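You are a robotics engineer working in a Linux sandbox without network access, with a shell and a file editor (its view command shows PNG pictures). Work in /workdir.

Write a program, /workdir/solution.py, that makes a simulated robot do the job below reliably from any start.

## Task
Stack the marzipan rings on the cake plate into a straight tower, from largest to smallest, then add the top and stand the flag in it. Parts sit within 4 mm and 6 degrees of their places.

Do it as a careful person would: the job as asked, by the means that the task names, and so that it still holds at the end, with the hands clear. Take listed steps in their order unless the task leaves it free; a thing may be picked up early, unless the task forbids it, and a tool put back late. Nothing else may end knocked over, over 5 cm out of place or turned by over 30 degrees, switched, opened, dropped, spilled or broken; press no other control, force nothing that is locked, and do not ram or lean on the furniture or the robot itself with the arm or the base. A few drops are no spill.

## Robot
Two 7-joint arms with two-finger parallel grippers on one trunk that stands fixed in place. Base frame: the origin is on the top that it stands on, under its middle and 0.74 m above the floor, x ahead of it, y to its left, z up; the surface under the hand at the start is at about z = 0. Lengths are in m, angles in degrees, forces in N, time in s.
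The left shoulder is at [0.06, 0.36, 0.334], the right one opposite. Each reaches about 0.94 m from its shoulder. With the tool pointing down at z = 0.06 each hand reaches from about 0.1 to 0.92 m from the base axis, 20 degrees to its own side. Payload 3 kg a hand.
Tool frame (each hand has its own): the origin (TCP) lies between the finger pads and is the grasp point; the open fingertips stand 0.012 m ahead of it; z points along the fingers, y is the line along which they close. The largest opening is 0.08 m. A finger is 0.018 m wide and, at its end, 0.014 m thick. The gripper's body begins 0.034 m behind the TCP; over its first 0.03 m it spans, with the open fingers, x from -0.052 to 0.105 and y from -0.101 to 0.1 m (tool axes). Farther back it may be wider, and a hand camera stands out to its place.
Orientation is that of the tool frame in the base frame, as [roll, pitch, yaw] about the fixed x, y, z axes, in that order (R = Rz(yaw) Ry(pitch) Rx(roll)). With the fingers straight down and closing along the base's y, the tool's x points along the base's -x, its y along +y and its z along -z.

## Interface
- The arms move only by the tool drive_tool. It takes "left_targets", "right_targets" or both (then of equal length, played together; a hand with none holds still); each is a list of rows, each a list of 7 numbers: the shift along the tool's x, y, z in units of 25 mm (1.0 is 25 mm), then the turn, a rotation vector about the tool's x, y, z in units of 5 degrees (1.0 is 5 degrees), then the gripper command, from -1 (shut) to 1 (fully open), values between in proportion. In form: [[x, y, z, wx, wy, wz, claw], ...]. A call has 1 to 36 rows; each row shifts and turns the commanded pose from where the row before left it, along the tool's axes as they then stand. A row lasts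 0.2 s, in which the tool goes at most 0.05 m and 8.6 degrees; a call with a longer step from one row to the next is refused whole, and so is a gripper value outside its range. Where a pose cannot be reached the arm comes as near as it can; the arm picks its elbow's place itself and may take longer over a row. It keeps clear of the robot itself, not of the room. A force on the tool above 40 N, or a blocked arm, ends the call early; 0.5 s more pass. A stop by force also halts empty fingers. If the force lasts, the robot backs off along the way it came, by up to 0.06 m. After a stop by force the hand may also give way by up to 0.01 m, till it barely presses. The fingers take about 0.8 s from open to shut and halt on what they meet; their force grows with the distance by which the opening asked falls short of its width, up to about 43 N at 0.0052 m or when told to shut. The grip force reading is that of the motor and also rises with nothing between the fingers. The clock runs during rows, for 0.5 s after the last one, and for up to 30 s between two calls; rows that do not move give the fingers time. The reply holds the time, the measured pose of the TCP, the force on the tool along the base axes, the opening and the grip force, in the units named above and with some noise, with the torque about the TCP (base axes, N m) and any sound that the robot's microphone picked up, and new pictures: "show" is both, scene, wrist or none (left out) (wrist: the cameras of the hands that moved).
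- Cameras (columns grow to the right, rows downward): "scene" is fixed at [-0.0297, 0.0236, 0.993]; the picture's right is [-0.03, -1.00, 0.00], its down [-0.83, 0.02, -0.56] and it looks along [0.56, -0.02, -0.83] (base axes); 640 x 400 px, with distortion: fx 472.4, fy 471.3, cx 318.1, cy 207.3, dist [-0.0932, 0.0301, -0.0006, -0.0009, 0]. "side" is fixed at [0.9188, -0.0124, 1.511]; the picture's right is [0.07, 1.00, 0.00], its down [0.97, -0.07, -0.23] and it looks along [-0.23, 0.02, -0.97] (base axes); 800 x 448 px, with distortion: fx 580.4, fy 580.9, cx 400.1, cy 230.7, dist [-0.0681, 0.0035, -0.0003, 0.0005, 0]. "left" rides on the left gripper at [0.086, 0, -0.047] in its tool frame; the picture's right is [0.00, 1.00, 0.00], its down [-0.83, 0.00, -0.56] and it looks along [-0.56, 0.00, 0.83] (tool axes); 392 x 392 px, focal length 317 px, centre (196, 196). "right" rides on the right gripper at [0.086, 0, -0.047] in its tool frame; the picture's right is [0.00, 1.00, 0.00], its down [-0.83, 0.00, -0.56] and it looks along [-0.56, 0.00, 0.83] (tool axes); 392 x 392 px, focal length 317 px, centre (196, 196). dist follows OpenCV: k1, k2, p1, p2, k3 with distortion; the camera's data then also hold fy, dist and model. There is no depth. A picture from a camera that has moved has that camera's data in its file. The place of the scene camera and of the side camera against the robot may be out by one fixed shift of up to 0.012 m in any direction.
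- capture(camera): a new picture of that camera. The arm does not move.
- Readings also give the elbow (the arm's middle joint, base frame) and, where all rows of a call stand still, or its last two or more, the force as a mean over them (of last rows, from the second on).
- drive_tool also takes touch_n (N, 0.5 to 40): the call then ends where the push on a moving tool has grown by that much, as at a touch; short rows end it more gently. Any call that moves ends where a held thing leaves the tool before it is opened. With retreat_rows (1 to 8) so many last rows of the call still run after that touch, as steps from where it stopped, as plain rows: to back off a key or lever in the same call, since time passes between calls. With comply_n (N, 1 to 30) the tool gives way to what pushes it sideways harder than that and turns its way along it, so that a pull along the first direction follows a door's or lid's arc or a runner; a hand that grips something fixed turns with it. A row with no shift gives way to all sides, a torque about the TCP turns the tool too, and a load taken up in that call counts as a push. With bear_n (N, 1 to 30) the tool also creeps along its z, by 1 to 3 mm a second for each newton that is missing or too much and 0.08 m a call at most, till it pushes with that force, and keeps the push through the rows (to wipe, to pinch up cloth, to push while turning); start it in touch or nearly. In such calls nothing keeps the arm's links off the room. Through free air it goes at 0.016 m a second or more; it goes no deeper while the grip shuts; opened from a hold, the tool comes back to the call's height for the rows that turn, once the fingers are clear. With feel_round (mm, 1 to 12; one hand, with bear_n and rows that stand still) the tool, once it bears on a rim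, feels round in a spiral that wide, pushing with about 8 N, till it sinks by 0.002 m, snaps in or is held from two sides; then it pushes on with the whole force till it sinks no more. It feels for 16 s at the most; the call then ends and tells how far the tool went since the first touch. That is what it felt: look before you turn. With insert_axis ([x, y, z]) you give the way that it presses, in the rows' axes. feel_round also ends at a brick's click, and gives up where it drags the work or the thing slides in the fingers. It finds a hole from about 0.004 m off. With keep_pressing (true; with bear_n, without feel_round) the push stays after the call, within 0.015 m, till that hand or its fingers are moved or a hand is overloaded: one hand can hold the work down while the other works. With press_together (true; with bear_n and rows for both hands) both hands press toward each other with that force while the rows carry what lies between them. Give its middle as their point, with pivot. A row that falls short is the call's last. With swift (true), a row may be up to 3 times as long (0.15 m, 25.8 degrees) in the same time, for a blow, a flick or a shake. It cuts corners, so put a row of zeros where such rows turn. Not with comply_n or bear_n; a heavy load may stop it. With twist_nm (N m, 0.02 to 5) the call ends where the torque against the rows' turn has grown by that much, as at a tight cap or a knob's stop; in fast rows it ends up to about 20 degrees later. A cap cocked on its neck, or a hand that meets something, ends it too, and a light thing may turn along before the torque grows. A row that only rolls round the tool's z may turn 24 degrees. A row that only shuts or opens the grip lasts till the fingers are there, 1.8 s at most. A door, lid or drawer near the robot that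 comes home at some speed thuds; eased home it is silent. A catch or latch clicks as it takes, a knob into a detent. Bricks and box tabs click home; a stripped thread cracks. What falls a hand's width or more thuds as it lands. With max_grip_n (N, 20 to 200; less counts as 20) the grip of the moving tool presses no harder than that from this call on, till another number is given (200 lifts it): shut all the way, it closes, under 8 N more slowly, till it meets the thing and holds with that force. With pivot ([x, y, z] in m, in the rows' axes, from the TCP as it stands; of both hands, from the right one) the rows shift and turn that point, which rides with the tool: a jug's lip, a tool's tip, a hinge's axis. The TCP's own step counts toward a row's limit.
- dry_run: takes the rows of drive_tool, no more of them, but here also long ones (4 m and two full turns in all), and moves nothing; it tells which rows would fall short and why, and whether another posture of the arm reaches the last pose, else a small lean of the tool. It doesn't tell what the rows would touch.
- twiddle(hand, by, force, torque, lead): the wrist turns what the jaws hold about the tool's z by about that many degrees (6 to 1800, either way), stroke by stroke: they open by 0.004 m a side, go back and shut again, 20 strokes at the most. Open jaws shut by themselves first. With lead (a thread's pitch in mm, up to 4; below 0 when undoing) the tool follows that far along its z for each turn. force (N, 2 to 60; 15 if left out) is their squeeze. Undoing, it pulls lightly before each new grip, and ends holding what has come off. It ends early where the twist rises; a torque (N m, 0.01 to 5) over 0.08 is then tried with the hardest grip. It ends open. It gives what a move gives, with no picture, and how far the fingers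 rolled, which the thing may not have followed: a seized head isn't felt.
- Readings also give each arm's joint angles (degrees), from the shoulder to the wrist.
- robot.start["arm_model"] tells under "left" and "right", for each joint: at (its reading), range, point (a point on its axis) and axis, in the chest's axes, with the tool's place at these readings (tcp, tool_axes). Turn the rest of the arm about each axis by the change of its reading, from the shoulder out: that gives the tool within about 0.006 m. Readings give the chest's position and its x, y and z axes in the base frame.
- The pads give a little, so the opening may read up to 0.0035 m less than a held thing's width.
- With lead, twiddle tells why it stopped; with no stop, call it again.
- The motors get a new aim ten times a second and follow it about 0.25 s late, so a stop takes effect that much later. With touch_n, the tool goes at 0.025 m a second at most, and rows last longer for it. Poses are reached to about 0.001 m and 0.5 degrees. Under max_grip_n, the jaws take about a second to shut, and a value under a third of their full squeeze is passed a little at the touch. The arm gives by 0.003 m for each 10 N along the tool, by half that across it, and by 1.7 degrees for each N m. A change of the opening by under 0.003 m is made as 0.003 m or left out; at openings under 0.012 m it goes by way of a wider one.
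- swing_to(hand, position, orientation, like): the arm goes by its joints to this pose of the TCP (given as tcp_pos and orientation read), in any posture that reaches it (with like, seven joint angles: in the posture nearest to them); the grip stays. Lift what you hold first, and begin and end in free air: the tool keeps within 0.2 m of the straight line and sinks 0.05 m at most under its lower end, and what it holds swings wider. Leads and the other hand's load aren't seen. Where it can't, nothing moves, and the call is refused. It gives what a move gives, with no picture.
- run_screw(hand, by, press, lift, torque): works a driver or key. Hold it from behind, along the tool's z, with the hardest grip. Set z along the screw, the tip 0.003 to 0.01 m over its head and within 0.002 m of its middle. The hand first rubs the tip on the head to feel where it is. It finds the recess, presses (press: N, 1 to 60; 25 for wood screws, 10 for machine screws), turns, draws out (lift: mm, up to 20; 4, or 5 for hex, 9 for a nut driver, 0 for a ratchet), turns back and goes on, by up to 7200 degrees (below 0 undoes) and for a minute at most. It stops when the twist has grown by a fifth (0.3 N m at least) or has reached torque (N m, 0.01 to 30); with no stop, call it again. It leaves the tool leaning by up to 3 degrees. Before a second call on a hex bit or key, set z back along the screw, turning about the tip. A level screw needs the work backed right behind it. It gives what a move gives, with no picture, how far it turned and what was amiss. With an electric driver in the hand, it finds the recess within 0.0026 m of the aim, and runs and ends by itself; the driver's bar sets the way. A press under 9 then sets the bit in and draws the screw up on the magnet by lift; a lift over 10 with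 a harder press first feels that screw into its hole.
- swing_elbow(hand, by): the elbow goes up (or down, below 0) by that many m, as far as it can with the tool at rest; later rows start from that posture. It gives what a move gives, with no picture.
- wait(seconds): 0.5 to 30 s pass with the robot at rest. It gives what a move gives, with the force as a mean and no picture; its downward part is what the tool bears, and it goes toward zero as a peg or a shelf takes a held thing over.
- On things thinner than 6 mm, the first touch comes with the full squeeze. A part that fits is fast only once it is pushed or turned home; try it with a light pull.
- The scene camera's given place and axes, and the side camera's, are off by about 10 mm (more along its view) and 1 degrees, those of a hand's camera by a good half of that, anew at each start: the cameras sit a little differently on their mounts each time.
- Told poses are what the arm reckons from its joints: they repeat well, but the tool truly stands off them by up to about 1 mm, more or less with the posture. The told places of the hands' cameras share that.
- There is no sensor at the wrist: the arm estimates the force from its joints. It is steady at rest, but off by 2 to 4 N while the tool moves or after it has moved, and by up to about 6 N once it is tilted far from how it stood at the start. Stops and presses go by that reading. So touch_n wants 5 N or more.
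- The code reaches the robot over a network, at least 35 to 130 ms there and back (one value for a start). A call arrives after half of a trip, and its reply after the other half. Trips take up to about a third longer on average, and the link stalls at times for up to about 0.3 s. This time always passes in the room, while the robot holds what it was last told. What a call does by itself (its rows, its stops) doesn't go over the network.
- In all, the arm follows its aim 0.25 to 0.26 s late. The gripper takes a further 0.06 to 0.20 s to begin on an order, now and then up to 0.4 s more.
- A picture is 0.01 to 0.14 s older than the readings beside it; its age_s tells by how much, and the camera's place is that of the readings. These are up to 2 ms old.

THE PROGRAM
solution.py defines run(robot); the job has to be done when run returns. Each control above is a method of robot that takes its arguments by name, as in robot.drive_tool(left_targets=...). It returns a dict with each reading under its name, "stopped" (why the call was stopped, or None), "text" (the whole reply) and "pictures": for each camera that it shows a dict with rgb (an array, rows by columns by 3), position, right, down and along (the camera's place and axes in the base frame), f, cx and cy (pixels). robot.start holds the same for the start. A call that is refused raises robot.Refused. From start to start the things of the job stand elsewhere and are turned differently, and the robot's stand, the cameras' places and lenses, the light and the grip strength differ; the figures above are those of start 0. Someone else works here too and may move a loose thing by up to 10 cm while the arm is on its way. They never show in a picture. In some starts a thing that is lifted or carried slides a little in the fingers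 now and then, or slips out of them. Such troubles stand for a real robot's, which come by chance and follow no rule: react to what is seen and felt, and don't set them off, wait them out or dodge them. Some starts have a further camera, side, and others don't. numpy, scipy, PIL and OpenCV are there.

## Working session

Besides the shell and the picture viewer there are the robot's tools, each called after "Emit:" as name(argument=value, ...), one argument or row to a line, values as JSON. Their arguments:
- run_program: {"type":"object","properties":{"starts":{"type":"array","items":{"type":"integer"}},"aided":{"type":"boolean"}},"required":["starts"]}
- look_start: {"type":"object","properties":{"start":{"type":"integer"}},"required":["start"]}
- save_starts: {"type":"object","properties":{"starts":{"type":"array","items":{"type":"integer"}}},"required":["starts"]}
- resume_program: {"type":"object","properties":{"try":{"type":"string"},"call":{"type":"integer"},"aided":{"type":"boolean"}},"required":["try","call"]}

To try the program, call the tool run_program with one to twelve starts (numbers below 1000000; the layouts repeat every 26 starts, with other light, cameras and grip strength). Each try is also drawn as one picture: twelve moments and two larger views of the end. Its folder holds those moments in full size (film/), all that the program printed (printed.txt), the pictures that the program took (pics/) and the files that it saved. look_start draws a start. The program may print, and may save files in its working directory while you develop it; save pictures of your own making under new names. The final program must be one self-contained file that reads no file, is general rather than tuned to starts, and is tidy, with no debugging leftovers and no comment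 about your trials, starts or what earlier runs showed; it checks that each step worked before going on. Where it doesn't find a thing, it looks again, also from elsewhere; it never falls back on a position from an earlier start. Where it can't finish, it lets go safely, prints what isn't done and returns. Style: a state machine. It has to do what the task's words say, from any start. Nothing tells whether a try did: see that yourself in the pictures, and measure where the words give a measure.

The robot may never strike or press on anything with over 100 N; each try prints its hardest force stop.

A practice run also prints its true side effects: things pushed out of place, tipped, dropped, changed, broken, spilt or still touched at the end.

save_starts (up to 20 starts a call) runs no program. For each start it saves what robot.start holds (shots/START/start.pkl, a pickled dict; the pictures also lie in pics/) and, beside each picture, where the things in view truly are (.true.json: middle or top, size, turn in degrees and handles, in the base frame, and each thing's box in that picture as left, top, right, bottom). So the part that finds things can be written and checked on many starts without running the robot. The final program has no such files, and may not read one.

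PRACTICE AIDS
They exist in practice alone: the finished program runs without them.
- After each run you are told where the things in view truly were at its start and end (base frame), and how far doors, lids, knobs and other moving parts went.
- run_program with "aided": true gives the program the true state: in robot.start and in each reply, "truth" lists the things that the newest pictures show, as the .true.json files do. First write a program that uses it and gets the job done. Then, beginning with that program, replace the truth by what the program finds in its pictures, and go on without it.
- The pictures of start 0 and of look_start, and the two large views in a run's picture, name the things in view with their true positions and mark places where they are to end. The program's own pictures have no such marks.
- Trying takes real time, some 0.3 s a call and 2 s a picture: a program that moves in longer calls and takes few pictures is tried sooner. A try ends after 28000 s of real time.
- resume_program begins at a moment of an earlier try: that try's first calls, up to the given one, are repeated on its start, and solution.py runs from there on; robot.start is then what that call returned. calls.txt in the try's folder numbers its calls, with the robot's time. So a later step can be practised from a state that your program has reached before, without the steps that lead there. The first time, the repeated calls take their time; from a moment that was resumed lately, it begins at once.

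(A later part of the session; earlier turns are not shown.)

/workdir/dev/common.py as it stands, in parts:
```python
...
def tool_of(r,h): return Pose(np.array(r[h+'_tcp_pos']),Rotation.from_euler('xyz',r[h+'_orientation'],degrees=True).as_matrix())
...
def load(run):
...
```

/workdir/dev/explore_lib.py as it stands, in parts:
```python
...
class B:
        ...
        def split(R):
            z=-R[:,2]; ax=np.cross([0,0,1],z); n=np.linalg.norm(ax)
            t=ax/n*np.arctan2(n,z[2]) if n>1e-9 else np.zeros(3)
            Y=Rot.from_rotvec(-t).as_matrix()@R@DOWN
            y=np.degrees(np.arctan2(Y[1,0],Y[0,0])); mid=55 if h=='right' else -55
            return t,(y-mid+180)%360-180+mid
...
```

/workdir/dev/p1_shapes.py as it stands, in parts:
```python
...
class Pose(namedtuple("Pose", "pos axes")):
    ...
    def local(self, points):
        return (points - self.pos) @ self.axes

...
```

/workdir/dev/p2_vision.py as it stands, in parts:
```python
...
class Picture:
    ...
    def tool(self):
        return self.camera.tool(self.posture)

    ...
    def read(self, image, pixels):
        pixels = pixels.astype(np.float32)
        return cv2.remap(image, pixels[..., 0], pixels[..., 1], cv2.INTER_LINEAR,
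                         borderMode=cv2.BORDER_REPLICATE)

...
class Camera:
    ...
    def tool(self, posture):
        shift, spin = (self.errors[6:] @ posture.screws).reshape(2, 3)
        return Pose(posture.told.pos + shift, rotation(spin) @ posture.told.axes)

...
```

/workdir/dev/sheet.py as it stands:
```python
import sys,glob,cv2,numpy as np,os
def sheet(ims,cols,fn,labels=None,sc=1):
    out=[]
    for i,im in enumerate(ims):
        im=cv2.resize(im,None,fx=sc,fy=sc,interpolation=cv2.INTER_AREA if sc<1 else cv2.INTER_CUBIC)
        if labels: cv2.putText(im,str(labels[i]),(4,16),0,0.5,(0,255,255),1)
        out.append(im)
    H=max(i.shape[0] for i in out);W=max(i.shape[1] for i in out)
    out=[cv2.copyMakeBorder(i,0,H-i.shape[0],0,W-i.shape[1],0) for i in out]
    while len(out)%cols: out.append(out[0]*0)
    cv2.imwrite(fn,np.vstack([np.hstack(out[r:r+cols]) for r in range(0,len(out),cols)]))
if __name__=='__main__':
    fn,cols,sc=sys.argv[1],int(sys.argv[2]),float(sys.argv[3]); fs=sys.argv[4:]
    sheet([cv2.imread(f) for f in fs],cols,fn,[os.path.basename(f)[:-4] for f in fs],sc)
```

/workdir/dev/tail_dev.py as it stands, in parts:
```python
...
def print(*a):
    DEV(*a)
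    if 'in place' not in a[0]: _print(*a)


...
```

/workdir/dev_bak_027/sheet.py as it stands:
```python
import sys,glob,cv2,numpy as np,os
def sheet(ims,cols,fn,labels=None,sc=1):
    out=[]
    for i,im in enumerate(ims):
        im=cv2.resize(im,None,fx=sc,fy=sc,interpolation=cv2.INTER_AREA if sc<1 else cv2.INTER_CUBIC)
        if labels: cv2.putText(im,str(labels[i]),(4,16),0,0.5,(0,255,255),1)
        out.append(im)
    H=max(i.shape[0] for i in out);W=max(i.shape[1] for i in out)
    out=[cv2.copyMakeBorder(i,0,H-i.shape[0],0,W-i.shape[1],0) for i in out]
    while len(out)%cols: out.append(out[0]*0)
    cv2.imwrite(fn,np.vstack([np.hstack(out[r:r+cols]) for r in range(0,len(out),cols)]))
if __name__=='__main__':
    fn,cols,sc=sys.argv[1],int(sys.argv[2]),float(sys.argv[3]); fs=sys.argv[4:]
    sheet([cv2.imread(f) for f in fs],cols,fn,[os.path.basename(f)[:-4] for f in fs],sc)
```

View /workdir/v/ho.png

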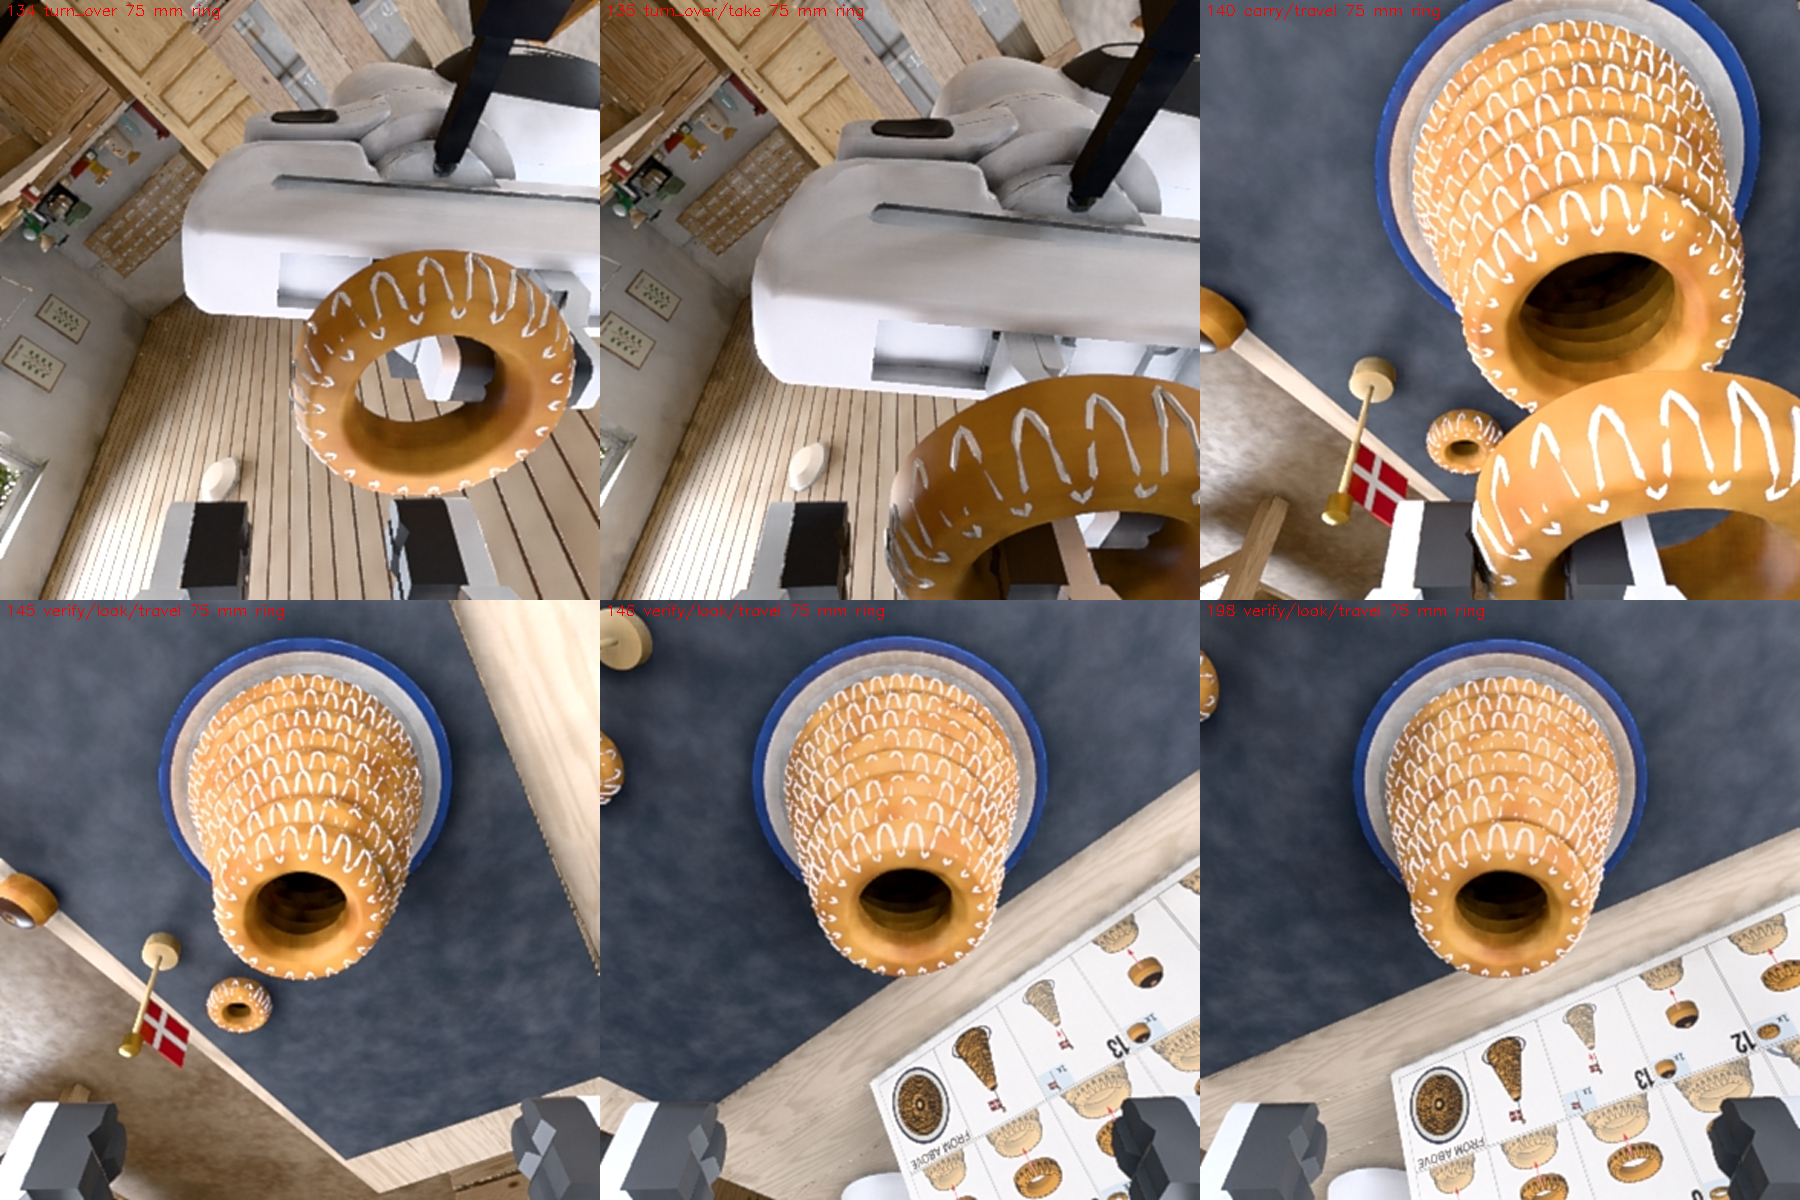

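```bash
cd /workdir; cat > /tmp/regrip.py <<'E'
import sys; sys.path.insert(0,'/workdir/dev')
exec(open('/workdir/dev/common.py').read())
for run in sys.argv[1:]:
    if not os.path.exists(f'/workdir/runs/{run}/log.pkl'): continue
    st,log=pickle.load(open(f'/workdir/runs/{run}/log.pkl','rb'))
    H={}
    for k,(tag,r) in enumerate(log):
        l=r.get('snap',{}).get('load')
        if not(l and 'ring' in l[0] and (tag.startswith('carry/travel') or tag.startswith('clear_away/put_aside/travel') or tag.startswith('grasp '))): continue
        h=[h for h in('left','right') if r.get(h+'_grasp_force',0)>1]
        if not h or not tag.startswith('grasp '):
            if tag.startswith('grasp ') and not h: H.setdefault(l[0],[]).append('slip')
            continue
        h=h[0]; tool=tool_of(r,h); d=int(l[0].split()[0])
        if d<70: continue
        o=[o for o in r.get('truth') or [] if o['name']=='marzipan ring' and abs(o['size'][0]*1000-d)<4]
        if not o: continue
        o=o[0]; c=np.array(o['centre']); loc=tool.local(c)
        az=(np.degrees(np.arctan2(*(tool.pos-c)[1::-1]))-o['yaw'])%360
        H.setdefault(l[0],[]).append('%s%.0f°:%+.1f'%(h[0],az,(abs(loc[1])-abs(l[1][1]))*1000))
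    for n,v in H.items():
        if len(v)>1: print(run,n[:3],' '.join(v))
E
python3 /tmp/regrip.py $(ls runs | grep '^0\(2[0-7]\|30\)')
```

```text
020_start0 145 slip r202°:-0.1
020_start0 135 slip l290°:+0.6
020_start0 125 slip r330°:-0.4
020_start0 115 slip l318°:+0.9
020_start0 105 slip r352°:-0.4
020_start0 95  slip l290°:-0.5
020_start0 85  slip r253°:-0.0
020_start0 75  slip l121°:-0.9
020_start12 145 slip r115°:+0.6
020_start29 145 slip r120°:+0.3
020_start29 135 slip l311°:+0.4
020_start29 125 slip r313°:+0.3
020_start29 115 slip l182°:-0.0
020_start29 105 slip r260°:-0.3
020_start29 95  slip l241°:-0.3
020_start29 85  slip r69°:-0.1
020_start29 75  slip l323°:-0.4
020_start31 145 slip r37°:-0.0
020_start31 135 slip l271°:+0.1
020_start31 125 slip r56°:-0.1
020_start31 115 slip l82°:+0.0 slip r310°:+1.1
020_start31 105 slip r241°:-0.6
020_start31 95  slip l80°:-0.5
020_start31 85  slip r61°:+0.1
020_start31 75  slip l30°:-0.6
020_start40 145 slip r117°:-0.0
020_start40 135 slip l289°:-0.6
020_start40 125 slip r282°:+0.2
020_start40 115 slip l111°:-0.1
020_start40 105 slip r237°:+0.1
020_start40 95  slip l42°:+0.9
020_start40 85  slip r226°:+0.4
020_start40 75  slip l278°:-0.4
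020_start41 145 slip r310°:+0.4
020_start41 135 slip l310°:-0.4
020_start41 125 slip r313°:+0.5
020_start41 115 slip l46°:-0.8
020_start41 105 slip r277°:-0.6
020_start41 95  slip l212°:-1.0
020_start41 85  slip r17°:+0.1
020_start41 75  slip l129°:+0.0
020_start42 145 slip r246°:+0.5
020_start42 135 slip l315°:-0.2
020_start42 125 slip r18°:-0.4
020_start42 115 slip l5°:-0.1
020_start42 105 slip r294°:+0.8
020_start42 95  slip l139°:-0.2
020_start42 85  slip r71°:-0.1
020_start42 75  slip l0°:-0.1
020_start43 145 slip r59°:+1.0
020_start43 135 slip l312°:-1.0
020_start43 125 slip r220°:+0.8
020_start43 115 slip l246°:-0.6
020_start43 105 slip r240°:+0.5
020_start43 95  slip l357°:-0.5
020_start43 85  slip r243°:+0.1
020_start43 75  slip l29°:+0.2
020_start44 145 slip r126°:+0.8
020_start44 135 slip l290°:+0.5
020_start44 125 slip r121°:+0.3
020_start44 115 slip l264°:+0.4
020_start44 105 slip r249°:+0.1
020_start44 95  slip l75°:-0.3
020_start44 85  slip r164°:+0.2
020_start44 75  slip l191°:-0.0
020_start45 145 slip r210°:+0.5
020_start47 145 slip r105°:+0.0
020_start47 135 slip l302°:-0.3
020_start47 125 slip r234°:+0.6
020_start47 115 slip l251°:-0.6 slip l139°:-0.0
020_start47 105 slip r252°:+0.3
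020_start47 95  slip l141°:+0.1
020_start47 85  slip r241°:+0.3
020_start47 75  slip l231°:-0.3
021_start12 145 slip r64°:-0.1
021_start45 145 slip r208°:+1.1
021_start46 145 slip r325°:-0.2
021_start48 145 slip r186°:+0.5
022_start49 145 slip r145°:-0.3
022_start49 135 slip l118°:+1.0
022_start49 125 slip r323°:+0.4 slip r40°:+0.7
022_start49 115 slip l203°:+0.4
022_start49 105 slip r250°:+0.2 slip r252°:+0.2
022_start49 95  slip l58°:-0.4
022_start49 85  slip r71°:-0.1
022_start49 75  slip l137°:+0.4 slip l138°:-0.3
022_start50 145 slip r124°:+1.3 slip r144°:+1.1
022_start50 135 slip l300°:-0.1
022_start50 125 slip r64°:+1.0
022_start50 115 slip l54°:+0.3
022_start50 105 slip r52°:+0.8
022_start50 95  slip l96°:-0.6
022_start50 85  slip r151°:-1.1
022_start50 75  slip l214°:-1.1
022_start51 145 slip r145°:-0.2 slip r224°:-0.6
022_start51 135 slip l289°:-0.0 slip l289°:-0.1
022_start51 125 slip r308°:+0.7
022_start51 115 slip l325°:-0.4 slip l289°:-0.4
022_start51 105 slip r345°:-0.6
022_start51 95  slip l306°:+0.8
022_start51 85  slip r141°:-0.1
022_start51 75  slip l297°:-1.4
022_start52 145 slip r202°:-0.2
022_start52 135 slip l291°:+0.7
022_start52 125 slip r333°:-0.3
022_start52 115 slip l320°:+0.0
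022_start52 105 slip r349°:-0.2
022_start52 95  slip l291°:-0.6 slip l264°:-0.2
022_start52 85  slip r253°:+0.5 slip slip slip r252°:+0.5
022_start52 75  slip l119°:-0.6 slip l121°:-0.7
022_start53 145 slip r129°:+0.7
022_start53 135 slip l299°:+0.1 slip l45°:-0.5
022_start53 125 slip r146°:-0.4
022_start53 115 slip l199°:+0.6
022_start53 105 slip r136°:-0.3 slip r146°:+0.1
022_start53 95  slip l326°:+0.6
022_start53 85  slip r239°:+0.2 slip r240°:-0.7
022_start53 75  slip l6°:-0.3
022_start53 65  slip slip
022_start54 145 slip r196°:-0.1
022_start54 135 slip l291°:+0.1
022_start54 125 slip r24°:+0.8 slip r359°:+0.7
022_start54 115 slip l4°:-0.0
022_start54 105 slip r345°:-0.6
022_start54 95  slip slip slip l61°:-0.8
023_start52 145 slip r203°:+0.4
023_start52 135 slip l290°:+0.6
023_start52 125 slip r331°:-0.1
023_start52 115 slip l309°:+0.4
023_start52 105 slip r350°:-0.1
023_start52 95  slip l291°:+0.2
023_start52 85  slip r253°:+0.3
023_start52 75  slip l119°:-0.8
023_start55 145 slip r119°:-0.1
023_start55 135 slip l310°:+0.4
023_start55 125 slip r312°:-0.5
023_start55 115 slip l182°:+0.4
023_start55 105 slip r261°:-0.5
023_start55 95  slip l241°:+0.1
023_start55 85  slip r69°:+0.5
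023_start55 75  slip l312°:+0.2
023_start56 145 slip r318°:+0.3
023_start56 135 slip l28°:-0.3
023_start56 125 slip r258°:-0.3
023_start56 115 slip l299°:+0.4
023_start56 105 slip r52°:+0.5
023_start56 95  slip l212°:-0.5
023_start56 85  slip r25°:-0.3
023_start56 75  slip l203°:-0.5
023_start57 145 slip r37°:-0.0
023_start57 135 slip l271°:+0.5
023_start57 125 slip r55°:+0.3
023_start57 115 slip l86°:+0.3
023_start57 105 slip r241°:-0.1
023_start57 95  slip l79°:-0.5
023_start57 85  slip r60°:-0.2
023_start57 75  slip l29°:-0.4
023_start58 145 slip r280°:-0.6
023_start58 135 slip l104°:+0.6
023_start58 125 slip r141°:-0.6
023_start58 115 slip l269°:-0.0
023_start58 105 slip r240°:-1.0
023_start58 95  slip l116°:+0.7
023_start58 85  slip r60°:+0.4
023_start58 75  slip l29°:+0.3
023_start59 145 slip r78°:+0.1
023_start59 135 slip l300°:+0.3
023_start59 125 slip r166°:+0.5
023_start59 115 slip l277°:+0.3
023_start59 105 slip r148°:-0.1
023_start59 95  slip l314°:+0.1
023_start59 85  slip r70°:+0.3
023_start59 75  slip l138°:-0.6
024_start60 145 slip r242°:-0.0
024_start60 135 slip l25°:-0.0
024_start60 125 slip r264°:+0.7
024_start60 115 slip l109°:+0.6 slip r269°:+0.4
024_start60 105 slip r249°:+0.3 slip r100°:-0.4
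024_start60 95  slip l241°:-0.5
024_start60 85  slip r238°:+0.2
024_start60 75  slip l121°:-0.6
024_start61 145 slip r2°:+0.8
024_start61 135 slip l290°:+0.2
024_start61 125 slip r249°:+1.7
024_start61 115 slip l336°:+0.3
024_start61 105 slip r156°:+1.1
024_start61 95  slip l103°:-1.0
024_start61 85  slip r240°:+0.8
024_start61 75  slip l354°:+0.3
024_start62 145 slip r87°:+0.5
024_start62 135 slip l291°:+0.7
024_start62 125 slip r193°:-0.2
024_start62 115 slip l299°:-0.3 slip r307°:+0.1
024_start62 105 slip r240°:-0.1
024_start62 95  slip l233°:-0.5
024_start62 85  slip r230°:+0.2
024_start62 75  slip l109°:-0.5
024_start62 55  slip slip slip slip
024_start63 145 slip r237°:+1.3
024_start63 135 slip l46°:+0.5
024_start63 125 slip r109°:-0.9 slip l208°:-0.5
024_start63 115 slip l146°:+0.2
024_start63 105 slip r320°:+1.3
024_start63 95  slip l265°:+0.5
024_start63 85  slip r71°:-0.9 slip l229°:+0.1
024_start63 75  slip l289°:-0.0
024_start64 145 slip r64°:+0.1
024_start64 135 slip l300°:-0.0 slip l285°:-0.1
024_start64 125 slip r239°:+0.8 slip l108°:+0.1
024_start64 115 slip slip slip l42°:-0.4
024_start64 105 slip r231°:+0.3 slip r80°:-0.2
024_start64 95  slip l313°:+0.4 slip l145°:-1.3
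024_start64 85  slip slip slip r78°:-0.1
024_start64 75  slip l310°:-0.3
024_start65 145 slip r220°:-0.5
024_start65 135 slip l300°:+0.3 slip l299°:+0.3 slip l320°:+0.6 slip l120°:-0.0
024_start65 125 slip r263°:+0.6 slip l304°:-0.5
024_start65 115 slip l332°:-0.0 slip r101°:+0.6
024_start65 105 slip r251°:-0.1
024_start65 95  slip l158°:-0.1 slip l138°:-0.8
024_start65 85  slip r242°:-1.0 slip l270°:+0.7
024_start65 75  slip l210°:+0.2
025_start60 145 slip r242°:-0.2
025_start60 135 slip l27°:+0.2
025_start60 125 slip r266°:+0.5
025_start60 115 slip l111°:+0.1 slip r91°:+0.7
025_start60 105 slip r247°:+0.3 slip r100°:+0.0
025_start60 95  slip l240°:-0.2
025_start60 85  slip r241°:-0.1
025_start60 75  slip l120°:-0.6 slip r282°:-0.4
025_start60 55  slip slip
025_start61 145 slip r4°:+0.7
025_start61 135 slip l289°:+0.2
025_start61 125 slip r250°:+1.1
025_start61 115 slip l336°:+0.1
025_start61 105 slip r156°:+0.5
025_start61 95  slip l103°:-1.0
025_start61 85  slip r73°:-0.4
025_start61 75  slip l353°:-0.2
025_start61 65  slip slip
025_start64 145 slip r63°:-0.1
025_start64 135 slip l300°:-0.2 slip l285°:+0.3
025_start64 125 slip r238°:+0.4 slip l128°:+0.5
025_start64 115 slip l42°:-0.4
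025_start64 105 slip r56°:+0.4
026_start66 145 slip r117°:-0.0
026_start66 135 slip l289°:-0.2
026_start66 125 slip r281°:+0.0
026_start66 115 slip l92°:-0.7
026_start66 105 slip r238°:-0.0
026_start66 95  slip l40°:+0.4
026_start66 85  slip r229°:+0.3
026_start66 75  slip l277°:-0.6
026_start67 145 slip r281°:+0.1
026_start67 135 slip l310°:+1.3
026_start67 125 slip r314°:-0.5
026_start67 115 slip l47°:+0.1
026_start67 105 slip r276°:+0.2
026_start67 95  slip l210°:+0.7
026_start67 85  slip r16°:+0.1
026_start67 75  slip l310°:-0.1
026_start68 145 slip r246°:-0.4
026_start68 135 slip l317°:+0.4
026_start68 125 slip r30°:-0.1
026_start68 115 slip l17°:-0.1
026_start68 105 slip r293°:+0.3
026_start68 95  slip l137°:+0.5
026_start68 85  slip r69°:+0.2
026_start68 75  slip l2°:+0.5
026_start69 145 slip r39°:-0.3
026_start69 135 slip l312°:+0.6
026_start69 125 slip r220°:+0.1
026_start69 115 slip l245°:+0.4
026_start69 105 slip r228°:-0.4
026_start69 95  slip l356°:+0.5
026_start69 85  slip r242°:-0.7
026_start69 75  slip l30°:-0.4
026_start70 145 slip r125°:+0.3
026_start70 135 slip l290°:-0.5
026_start70 125 slip r121°:+0.2
026_start70 115 slip l265°:+0.4
026_start70 105 slip r249°:+0.6
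026_start70 95  slip l73°:+0.4
026_start70 85  slip r164°:-0.5
026_start70 75  slip l191°:+0.0
026_start71 145 slip r210°:-0.5
026_start71 135 slip l302°:+0.6
026_start71 125 slip r132°:+0.6
026_start71 115 slip l176°:+0.2
026_start71 105 slip r241°:-0.7
026_start71 95  slip l139°:+0.4
026_start71 85  slip r241°:-0.4
026_start71 75  slip l292°:-0.3
026_start72 145 slip r325°:+0.6
026_start72 135 slip l301°:+0.0
026_start72 125 slip r315°:+0.5
026_start72 115 slip l121°:-0.3
026_start72 105 slip r250°:+0.2
026_start72 95  slip l323°:-0.2
026_start72 85  slip r85°:+0.7
026_start72 75  slip l113°:-0.0
026_start73 145 slip r104°:+0.1
026_start73 135 slip l300°:+1.1
026_start73 125 slip r234°:-0.4
026_start73 115 slip l255°:+0.3
026_start74 145 slip r186°:+0.2
026_start74 135 slip l290°:+0.1
026_start74 125 slip r333°:-0.3
026_start74 115 slip l131°:-0.5
026_start74 105 slip r232°:+0.3
026_start74 95  slip l239°:-0.4
026_start74 85  slip r54°:+0.1
026_start74 75  slip l113°:+0.0 slip l275°:-0.8 slip r171°:-1.0
026_start75 145 slip slip slip r147°:+0.4
026_start75 135 slip l118°:-0.8 slip l120°:-0.5 slip l118°:-0.2 slip l120°:-0.3
026_start75 125 slip r323°:+0.4
026_start75 115 slip l202°:+0.7
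026_start75 105 slip r253°:-0.1
026_start75 95  slip l59°:-0.4 slip l53°:-0.0
026_start75 85  slip r71°:+1.0
026_start75 75  slip l142°:-0.6 slip l153°:-0.1
026_start76 145 slip r124°:+1.2
026_start76 135 slip l301°:+0.6 slip l235°:+0.2
026_start76 125 slip r65°:+0.3
026_start76 115 slip l64°:+0.3
026_start76 105 slip r53°:+0.3
026_start76 95  slip l84°:-0.6
026_start76 85  slip r151°:-1.1
026_start76 75  slip l214°:+0.2
027_start64 145 slip r73°:+0.4
027_start64 135 slip l301°:+0.5
027_start64 125 slip r240°:+0.2
027_start64 115 slip l43°:-0.1
027_start64 105 slip r227°:-0.3
027_start64 95  slip l313°:+0.4
027_start64 85  slip r98°:-0.1
027_start64 75  slip l311°:-0.8
027_start75 145 slip r145°:-0.3
027_start75 135 slip l117°:-0.6
027_start75 125 slip r323°:-0.0
027_start75 115 slip l204°:+1.2
027_start75 105 slip r251°:-0.4
027_start75 95  slip l58°:-0.5
027_start75 85  slip r71°:+1.1 slip l262°:+0.1
027_start75 75  slip l139°:-0.3 slip l152°:-0.3 slip l321°:+0.5
027_start75 65  slip slip slip
027_start75 55  slip slip slip
027_start77 145 slip r145°:+0.7
027_start77 135 slip l289°:+0.3
027_start77 125 slip r310°:-0.4
027_start77 115 slip l325°:+0.1
027_start77 105 slip r346°:+0.1
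027_start77 95  slip l308°:-0.2
027_start77 85  slip r141°:+0.5
027_start77 75  slip l298°:-0.6
027_start78 145 slip r204°:+0.3
027_start78 135 slip l291°:+0.5
027_start78 125 slip slip slip r330°:+0.0
027_start78 115 slip l21°:-0.1
027_start78 105 slip r351°:-0.2
027_start78 95  slip l291°:+0.1
027_start78 85  slip r252°:+0.2
027_start78 75  slip l119°:-0.4
027_start79 145 slip r127°:-0.6
027_start79 135 slip l300°:+0.9
027_start79 125 slip r146°:-0.2
027_start79 115 slip l201°:-0.3 l201°:+0.2
027_start79 105 slip r130°:+0.4
027_start79 95  slip l326°:+0.6
027_start79 85  slip r242°:+1.0
027_start79 75  slip l6°:+0.6
027_start80 145 slip r197°:+0.5
027_start80 135 slip l290°:+0.7
027_start80 125 slip r24°:+0.2
027_start80 115 slip l4°:-0.2
027_start80 105 slip r346°:+1.1
027_start80 95  slip l59°:+0.0
027_start80 85  slip r152°:-0.2
027_start80 75  slip l28°:-0.5
027_start81 145 slip r118°:+0.1
027_start81 135 slip l309°:+0.2
027_start81 125 slip slip slip r312°:+0.4
027_start81 115 slip l181°:+0.7
027_start81 105 slip r260°:-0.2
027_start81 95  slip l240°:+0.3
027_start81 85  slip r70°:-0.2
027_start81 75  slip l307°:-1.1
027_start82 145 slip r318°:+0.4
027_start82 135 slip l29°:+0.2
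027_start82 125 slip r257°:-0.3
027_start82 115 slip l299°:+0.4
027_start82 105 slip r52°:+0.2
027_start82 95  slip l211°:+0.3
027_start82 85  slip r26°:+0.7
027_start82 75  slip slip slip l204°:-0.7
030_start74 75  l275°:-0.2 r268°:-3.5 r264°:-3.4 r273°:-3.6 r274°:-4.0
```

```bash
cd /workdir/dev; wc -l p*.py; cat p1_shapes.py
```

```text
  287 p1_shapes.py
  508 p2_vision.py
  266 p3_motion.py
  140 p4_grips.py
  636 p5_job.py
   34 plantest.py
  110 profilefit.py
 1981 total
"""Stack the marzipan rings on the cake plate, add the top and stand the flag in it.

Every part is round about an axis, so each is found by fitting its outline to the
pictures of the hand cameras.  The same fit calibrates those cameras, tells how a part
lies in the fingers and checks it once it is set down.  Lengths are in metres and
angles in degrees; a part's place is the middle of its underside.
"""
from collections import Counter, namedtuple
from itertools import product

import cv2
import numpy as np
from scipy.ndimage import map_coordinates
from scipy.optimize import least_squares
from scipy.spatial.transform import Rotation

MM = 0.001
UP = np.array([0.0, 0.0, 1.0])


# ------------------------------------------------------------------ geometry

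def unit(v):
    return v / np.maximum(np.linalg.norm(v, axis=-1, keepdims=True), 1e-12)


def turn(axis, degrees):
    return Rotation.from_euler(axis, degrees, degrees=True).as_matrix()


def rotation(vector):
    return Rotation.from_rotvec(vector).as_matrix()


def lean_vector(axis):
    """Rotation vector of the shortest turn from straight up to the axis."""
    hinge = np.array([-axis[1], axis[0], 0.0])
    return unit(hinge) * np.arctan2(np.linalg.norm(hinge), axis[2])


def angle_between(a, b):
    return float(np.degrees(np.arccos(np.clip(a @ b, -1, 1))))


def spokes(count):
    """Unit vectors spread evenly round the z axis."""
    angles = np.arange(count) * 2 * np.pi / count
    return np.stack([np.cos(angles), np.sin(angles), np.zeros(count)], axis=1)


def box_distance(points, low, high):
    """Distance of points from a box, below zero inside it."""
    beyond = np.maximum(np.subtract(low, points), np.subtract(points, high))
    return np.linalg.norm(np.maximum(beyond, 0), axis=-1) + np.minimum(beyond.max(axis=-1), 0)


def box_corners(low, high):
    return np.array(list(product(*zip(low, high))))


def box_points(low, high, step):
    return np.array(list(product(*(np.linspace(a, b, int((b - a) / step) + 2)
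                                   for a, b in zip(low, high)))))


def apart(a, b):
    """Level distance between two places."""
    return float(np.linalg.norm((a - b)[:2]))


class Pose(namedtuple("Pose", "pos axes")):
    """A place with three axes (the columns of a rotation matrix)."""

    def carried(self, start, end):
        """The pose after the motion that takes one pose to another."""
        return Pose(end.world(start.local(self.pos)), end.axes @ start.axes.T @ self.axes)

    def shifted(self, offset):
        return Pose(self.pos + offset, self.axes)

    def backed(self, distance):
        return self.shifted(-distance * self.axes[:, 2])

    def local(self, points):
        return (points - self.pos) @ self.axes

    def world(self, points):
        return self.pos + np.asarray(points) @ self.axes.T


TOOL = Pose(np.zeros(3), np.eye(3))


# -------------------------------------------------------------------- shapes

# An outline is where the line of sight grazes a profile of (radius, height) corners,
# from outside (side 1) or inside (side -1).  The channel falls across it in the
# direction of `fall`.  With `facing`, it only counts where a surface with that normal
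# faces the camera.  A `stark` one also shows against marzipan behind it.
Outline = namedtuple("Outline", "profile side channel fall facing stark",
                     defaults=(1, None, False))
# A probe tells a shape roughly from above: the channel is high on one circle at this
# height and low on the others.
Probe = namedtuple("Probe", "channel height high lows")


def profile(*corners):
    return np.array(corners, dtype=float) * MM


class Shape:
    def __init__(self, name, outer, outlines, probe, inner=None):
        self.name, self.outlines, self.probe = name, outlines, probe
        self.radius, self.height = outer.max(axis=0)
        self.levels = np.linspace(0, self.height, int(self.height / (4 * MM)) + 2)
        self.outer = np.interp(self.levels, outer[:, 1], outer[:, 0])
        self.inner = (np.zeros_like(self.levels) if inner is None
                      else np.interp(self.levels, inner[:, 1], inner[:, 0]))
        self.surface = np.concatenate([
            spokes(int(radius / MM) + 4) * radius + UP * z
            for radii in (self.outer, self.inner) for radius, z in zip(radii, self.levels)
            if radius > 0])


WALL = 18 * MM
RING_OUTSIDE = profile((6.3, 0), (8.9, 1.1), (8.8, 11.6), (6.5, 15.7), (2, 17))
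RING_INSIDE = profile((-5, 0), (-7.6, 1.1), (-8.4, 5.8), (-8.1, 11.6), (-5.9, 15.7), (-2, 17))


def ring_shape(diameter):
    middle = (diameter - WALL) / 2
    outer, inner = RING_OUTSIDE + [middle, 0], RING_INSIDE + [middle, 0]
    return Shape(f"{diameter / MM:.0f} mm ring", outer,
                 [Outline(outer, 1, "crust"), Outline(inner, -1, "crust", -1, (-1, 0)),
                  Outline(inner, -1, "crust", -1, (1, 0), True)],
                 Probe("crust", 8 * MM, middle, (middle + 17 * MM, max(middle - 15 * MM, 0))),
                 inner)


RINGS = [ring_shape(diameter * MM) for diameter in range(145, 50, -10)]

TOP_BODY = profile((19.4, 0), (20.9, 2), (20.8, 16), (16.9, 22), (11, 25.3), (4.5, 27.5))
TOP = Shape("top", TOP_BODY,
            [Outline(TOP_BODY[:3], 1, "warmth", 1, (0.8, 0.6)),
             Outline(TOP_BODY[3:4], 1, "warmth", -1, (0.8, 0.6), True),
             Outline(TOP_BODY[3:5], 1, "colour", 1, (-0.75, -0.66), True),
             Outline(TOP_BODY[5:], 1, "warmth", 1, (-1, 0), True)],
            Probe("warmth", 13 * MM, 14 * MM, (30 * MM,)))

PLATE_FLOOR = 11 * MM
PLATE = Shape("plate", profile((88, 0), (92, 14), (92, 18)),
              [Outline(profile((85.4, 17.5)), 1, "white")],
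              Probe("red", 16 * MM, 80 * MM, (92 * MM,)),
              profile((1, 0), (1, 10), (79, 12), (86, 18)))

HOLDER_BODY = profile((13.8, 0), (13.8, 15))
HOLDER = Shape("flag holder", HOLDER_BODY, [Outline(HOLDER_BODY[1:], 1, "red")],
               Probe("green", 12 * MM, 8 * MM, (22 * MM,)))

POLE_RADIUS = 2 * MM
FLAG = Shape("flag", profile((2, 0), (2, 95), (6.15, 96), (6.15, 106)),
             [Outline(profile((6.15, 96)), 1, "brass", 1, (1, 0)),
              Outline(profile((2, 4.8)), 1, "straw", 1, (1, 0))], None)
CLOTH = np.array([(out, z) for out in range(6, 47, 4) for z in range(57, 90, 4)]) * MM


class Body:
    """A shape at a place.

    `side` points to the flag's cloth, or to where a ring has been gripped: that leaves
    its opposite side a little out of round.
    """

    def __init__(self, shape, pos, axis=UP, side=(0, 0, 0)):
        self.shape, self.side = shape, np.array(side, dtype=float)
        self.pos, self.axis = np.array(pos, dtype=float), unit(np.array(axis, dtype=float))

    def copy(self):
        return Body(self.shape, self.pos, self.axis, self.side)

    def upright(self, pos):
        return Body(self.shape, pos, UP, self.side)

    def flipped(self):
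        """The ring that has the same outline as this one and lies the other way up."""
        rise = RING_OUTSIDE[1:3, 1].sum()
        return Body(self.shape, self.pos + rise * self.axis, -self.axis, self.side)

    @property
    def frame(self):
        return Pose(self.pos, rotation(lean_vector(self.axis)))

    @property
    def middle(self):
        return self.pos + self.axis * self.shape.height / 2

    @property
    def tilt(self):
        return angle_between(self.axis, UP)

    def carried(self, start, end):
        """The body after the motion that takes one pose to another."""
        spin = end.axes @ start.axes.T
        return Body(self.shape, end.world(start.local(self.pos)), spin @ self.axis,
                    spin @ self.side)

    def swung(self, vector, height):
        """The body turned by a rotation vector about the point at this height on its axis."""
        pivot = self.pos + height * self.axis
        return self.carried(Pose(pivot, np.eye(3)), Pose(pivot, rotation(vector)))

    @property
    def lowest(self):
        return self.pos[2] - self.shape.radius * np.sin(np.radians(self.tilt))

    def cloth_points(self, direction):
        out = unit(direction - (direction @ self.axis) * self.axis)
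        return self.pos + CLOTH[:, :1] * out + CLOTH[:, 1:] * self.axis

    def points(self):
        points = self.frame.world(self.shape.surface)
        if self.shape is FLAG:
            return np.concatenate([points, self.cloth_points(self.side)])
        return points

    def covers(self, eye, points, margin):
        """Which lines of sight through the points meet the body, before or behind them."""
        frame, shape = self.frame, self.shape
        eye, rays = frame.local(eye), (points - eye) @ frame.axes
        rise = np.where(np.abs(rays[:, 2:]) > 1e-9, rays[:, 2:], 1e-9)
        reach = (shape.levels - eye[2]) / rise
        radii = np.hypot(eye[0] + reach * rays[:, :1], eye[1] + reach * rays[:, 1:2])
        hits = (((radii < shape.outer + margin) & (reach > 0)).any(axis=1)
                & (radii > shape.inner - margin).any(axis=1))
        if shape is FLAG:
            cloth = frame.local(self.cloth_points(self.side)) - eye
            misses = np.linalg.norm(np.cross(unit(rays)[:, None], cloth), axis=-1)
            hits |= misses.min(axis=1) < margin + 3 * MM
        return hits

    def struck(self, eye, rays):
        """Where rays from above first meet the body, and which of them do."""
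        frame, shape = self.frame, self.shape
        start, steps = frame.local(eye), rays @ frame.axes
        levels = np.arange(shape.height, 0, -0.2 * MM)
        reach = (levels - start[2]) / np.minimum(steps[:, 2:], -1e-3)
        radii = np.hypot(start[0] + reach * steps[:, :1], start[1] + reach * steps[:, 1:2])
        inside = ((radii < np.interp(levels, shape.levels, shape.outer))
                  & (radii > np.interp(levels, shape.levels, shape.inner)))
        first = reach[np.arange(len(rays)), inside.argmax(axis=1)]
        return eye + first[:, None] * rays, inside.any(axis=1)

    def outlines(self, eye):
        """Yield each outline seen from the eye with its points and their normals."""
        frame = self.frame
        local_eye = frame.local(eye)
        for outline in self.shape.outlines:
            corners = outline.profile
            out = spokes(int(np.clip(corners[:, 0].max() / MM * 2.5, 28, 140)))
            sight = np.arctan2(corners[:, 0] - (out @ local_eye)[:, None],
                               local_eye[2] - corners[:, 1])
            grazed = np.argmax(outline.side * sight, axis=1)
            sight = sight[np.arange(len(out)), grazed, None]
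            points = out * corners[grazed, :1] + UP * corners[grazed, 1:]
            normals = outline.fall * (out * np.cos(sight) + UP * np.sin(sight))
            keep = (out @ (self.side @ frame.axes) > -0.3) | (self.shape is FLAG)
            if outline.facing:
                surface = out * outline.facing[0] + UP * outline.facing[1]
                keep &= (unit(local_eye - points) * surface).sum(axis=1) > 0
            if outline.side < 0:
                keep &= ~self.covers(eye, frame.world(points + 0.8 * MM * normals), 0)
            yield outline, frame.world(points[keep]), normals[keep] @ frame.axes.T
        if self.shape is FLAG:
            across = unit(np.cross(self.axis, self.pos - eye))
            for normal in (across, -across):
                heights = np.arange(7, 88 if normal @ self.side < 0.1 else 50, 4) * MM
                yield (Outline(None, 1, "straw"),
                       self.pos + heights[:, None] * self.axis + POLE_RADIUS * normal,
                       np.tile(normal, (len(heights), 1)))


def finger_boxes(gap):
    """Tip and root of the finger on the tool's +y side, as boxes in the tool frame."""
    return (([-9 * MM, gap / 2, -0.06], [9 * MM, gap / 2 + 14 * MM, 12 * MM]),
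            ([-11 * MM, gap / 2 + 4 * MM, -0.06], [11 * MM, gap / 2 + 28 * MM, -12 * MM]))
```

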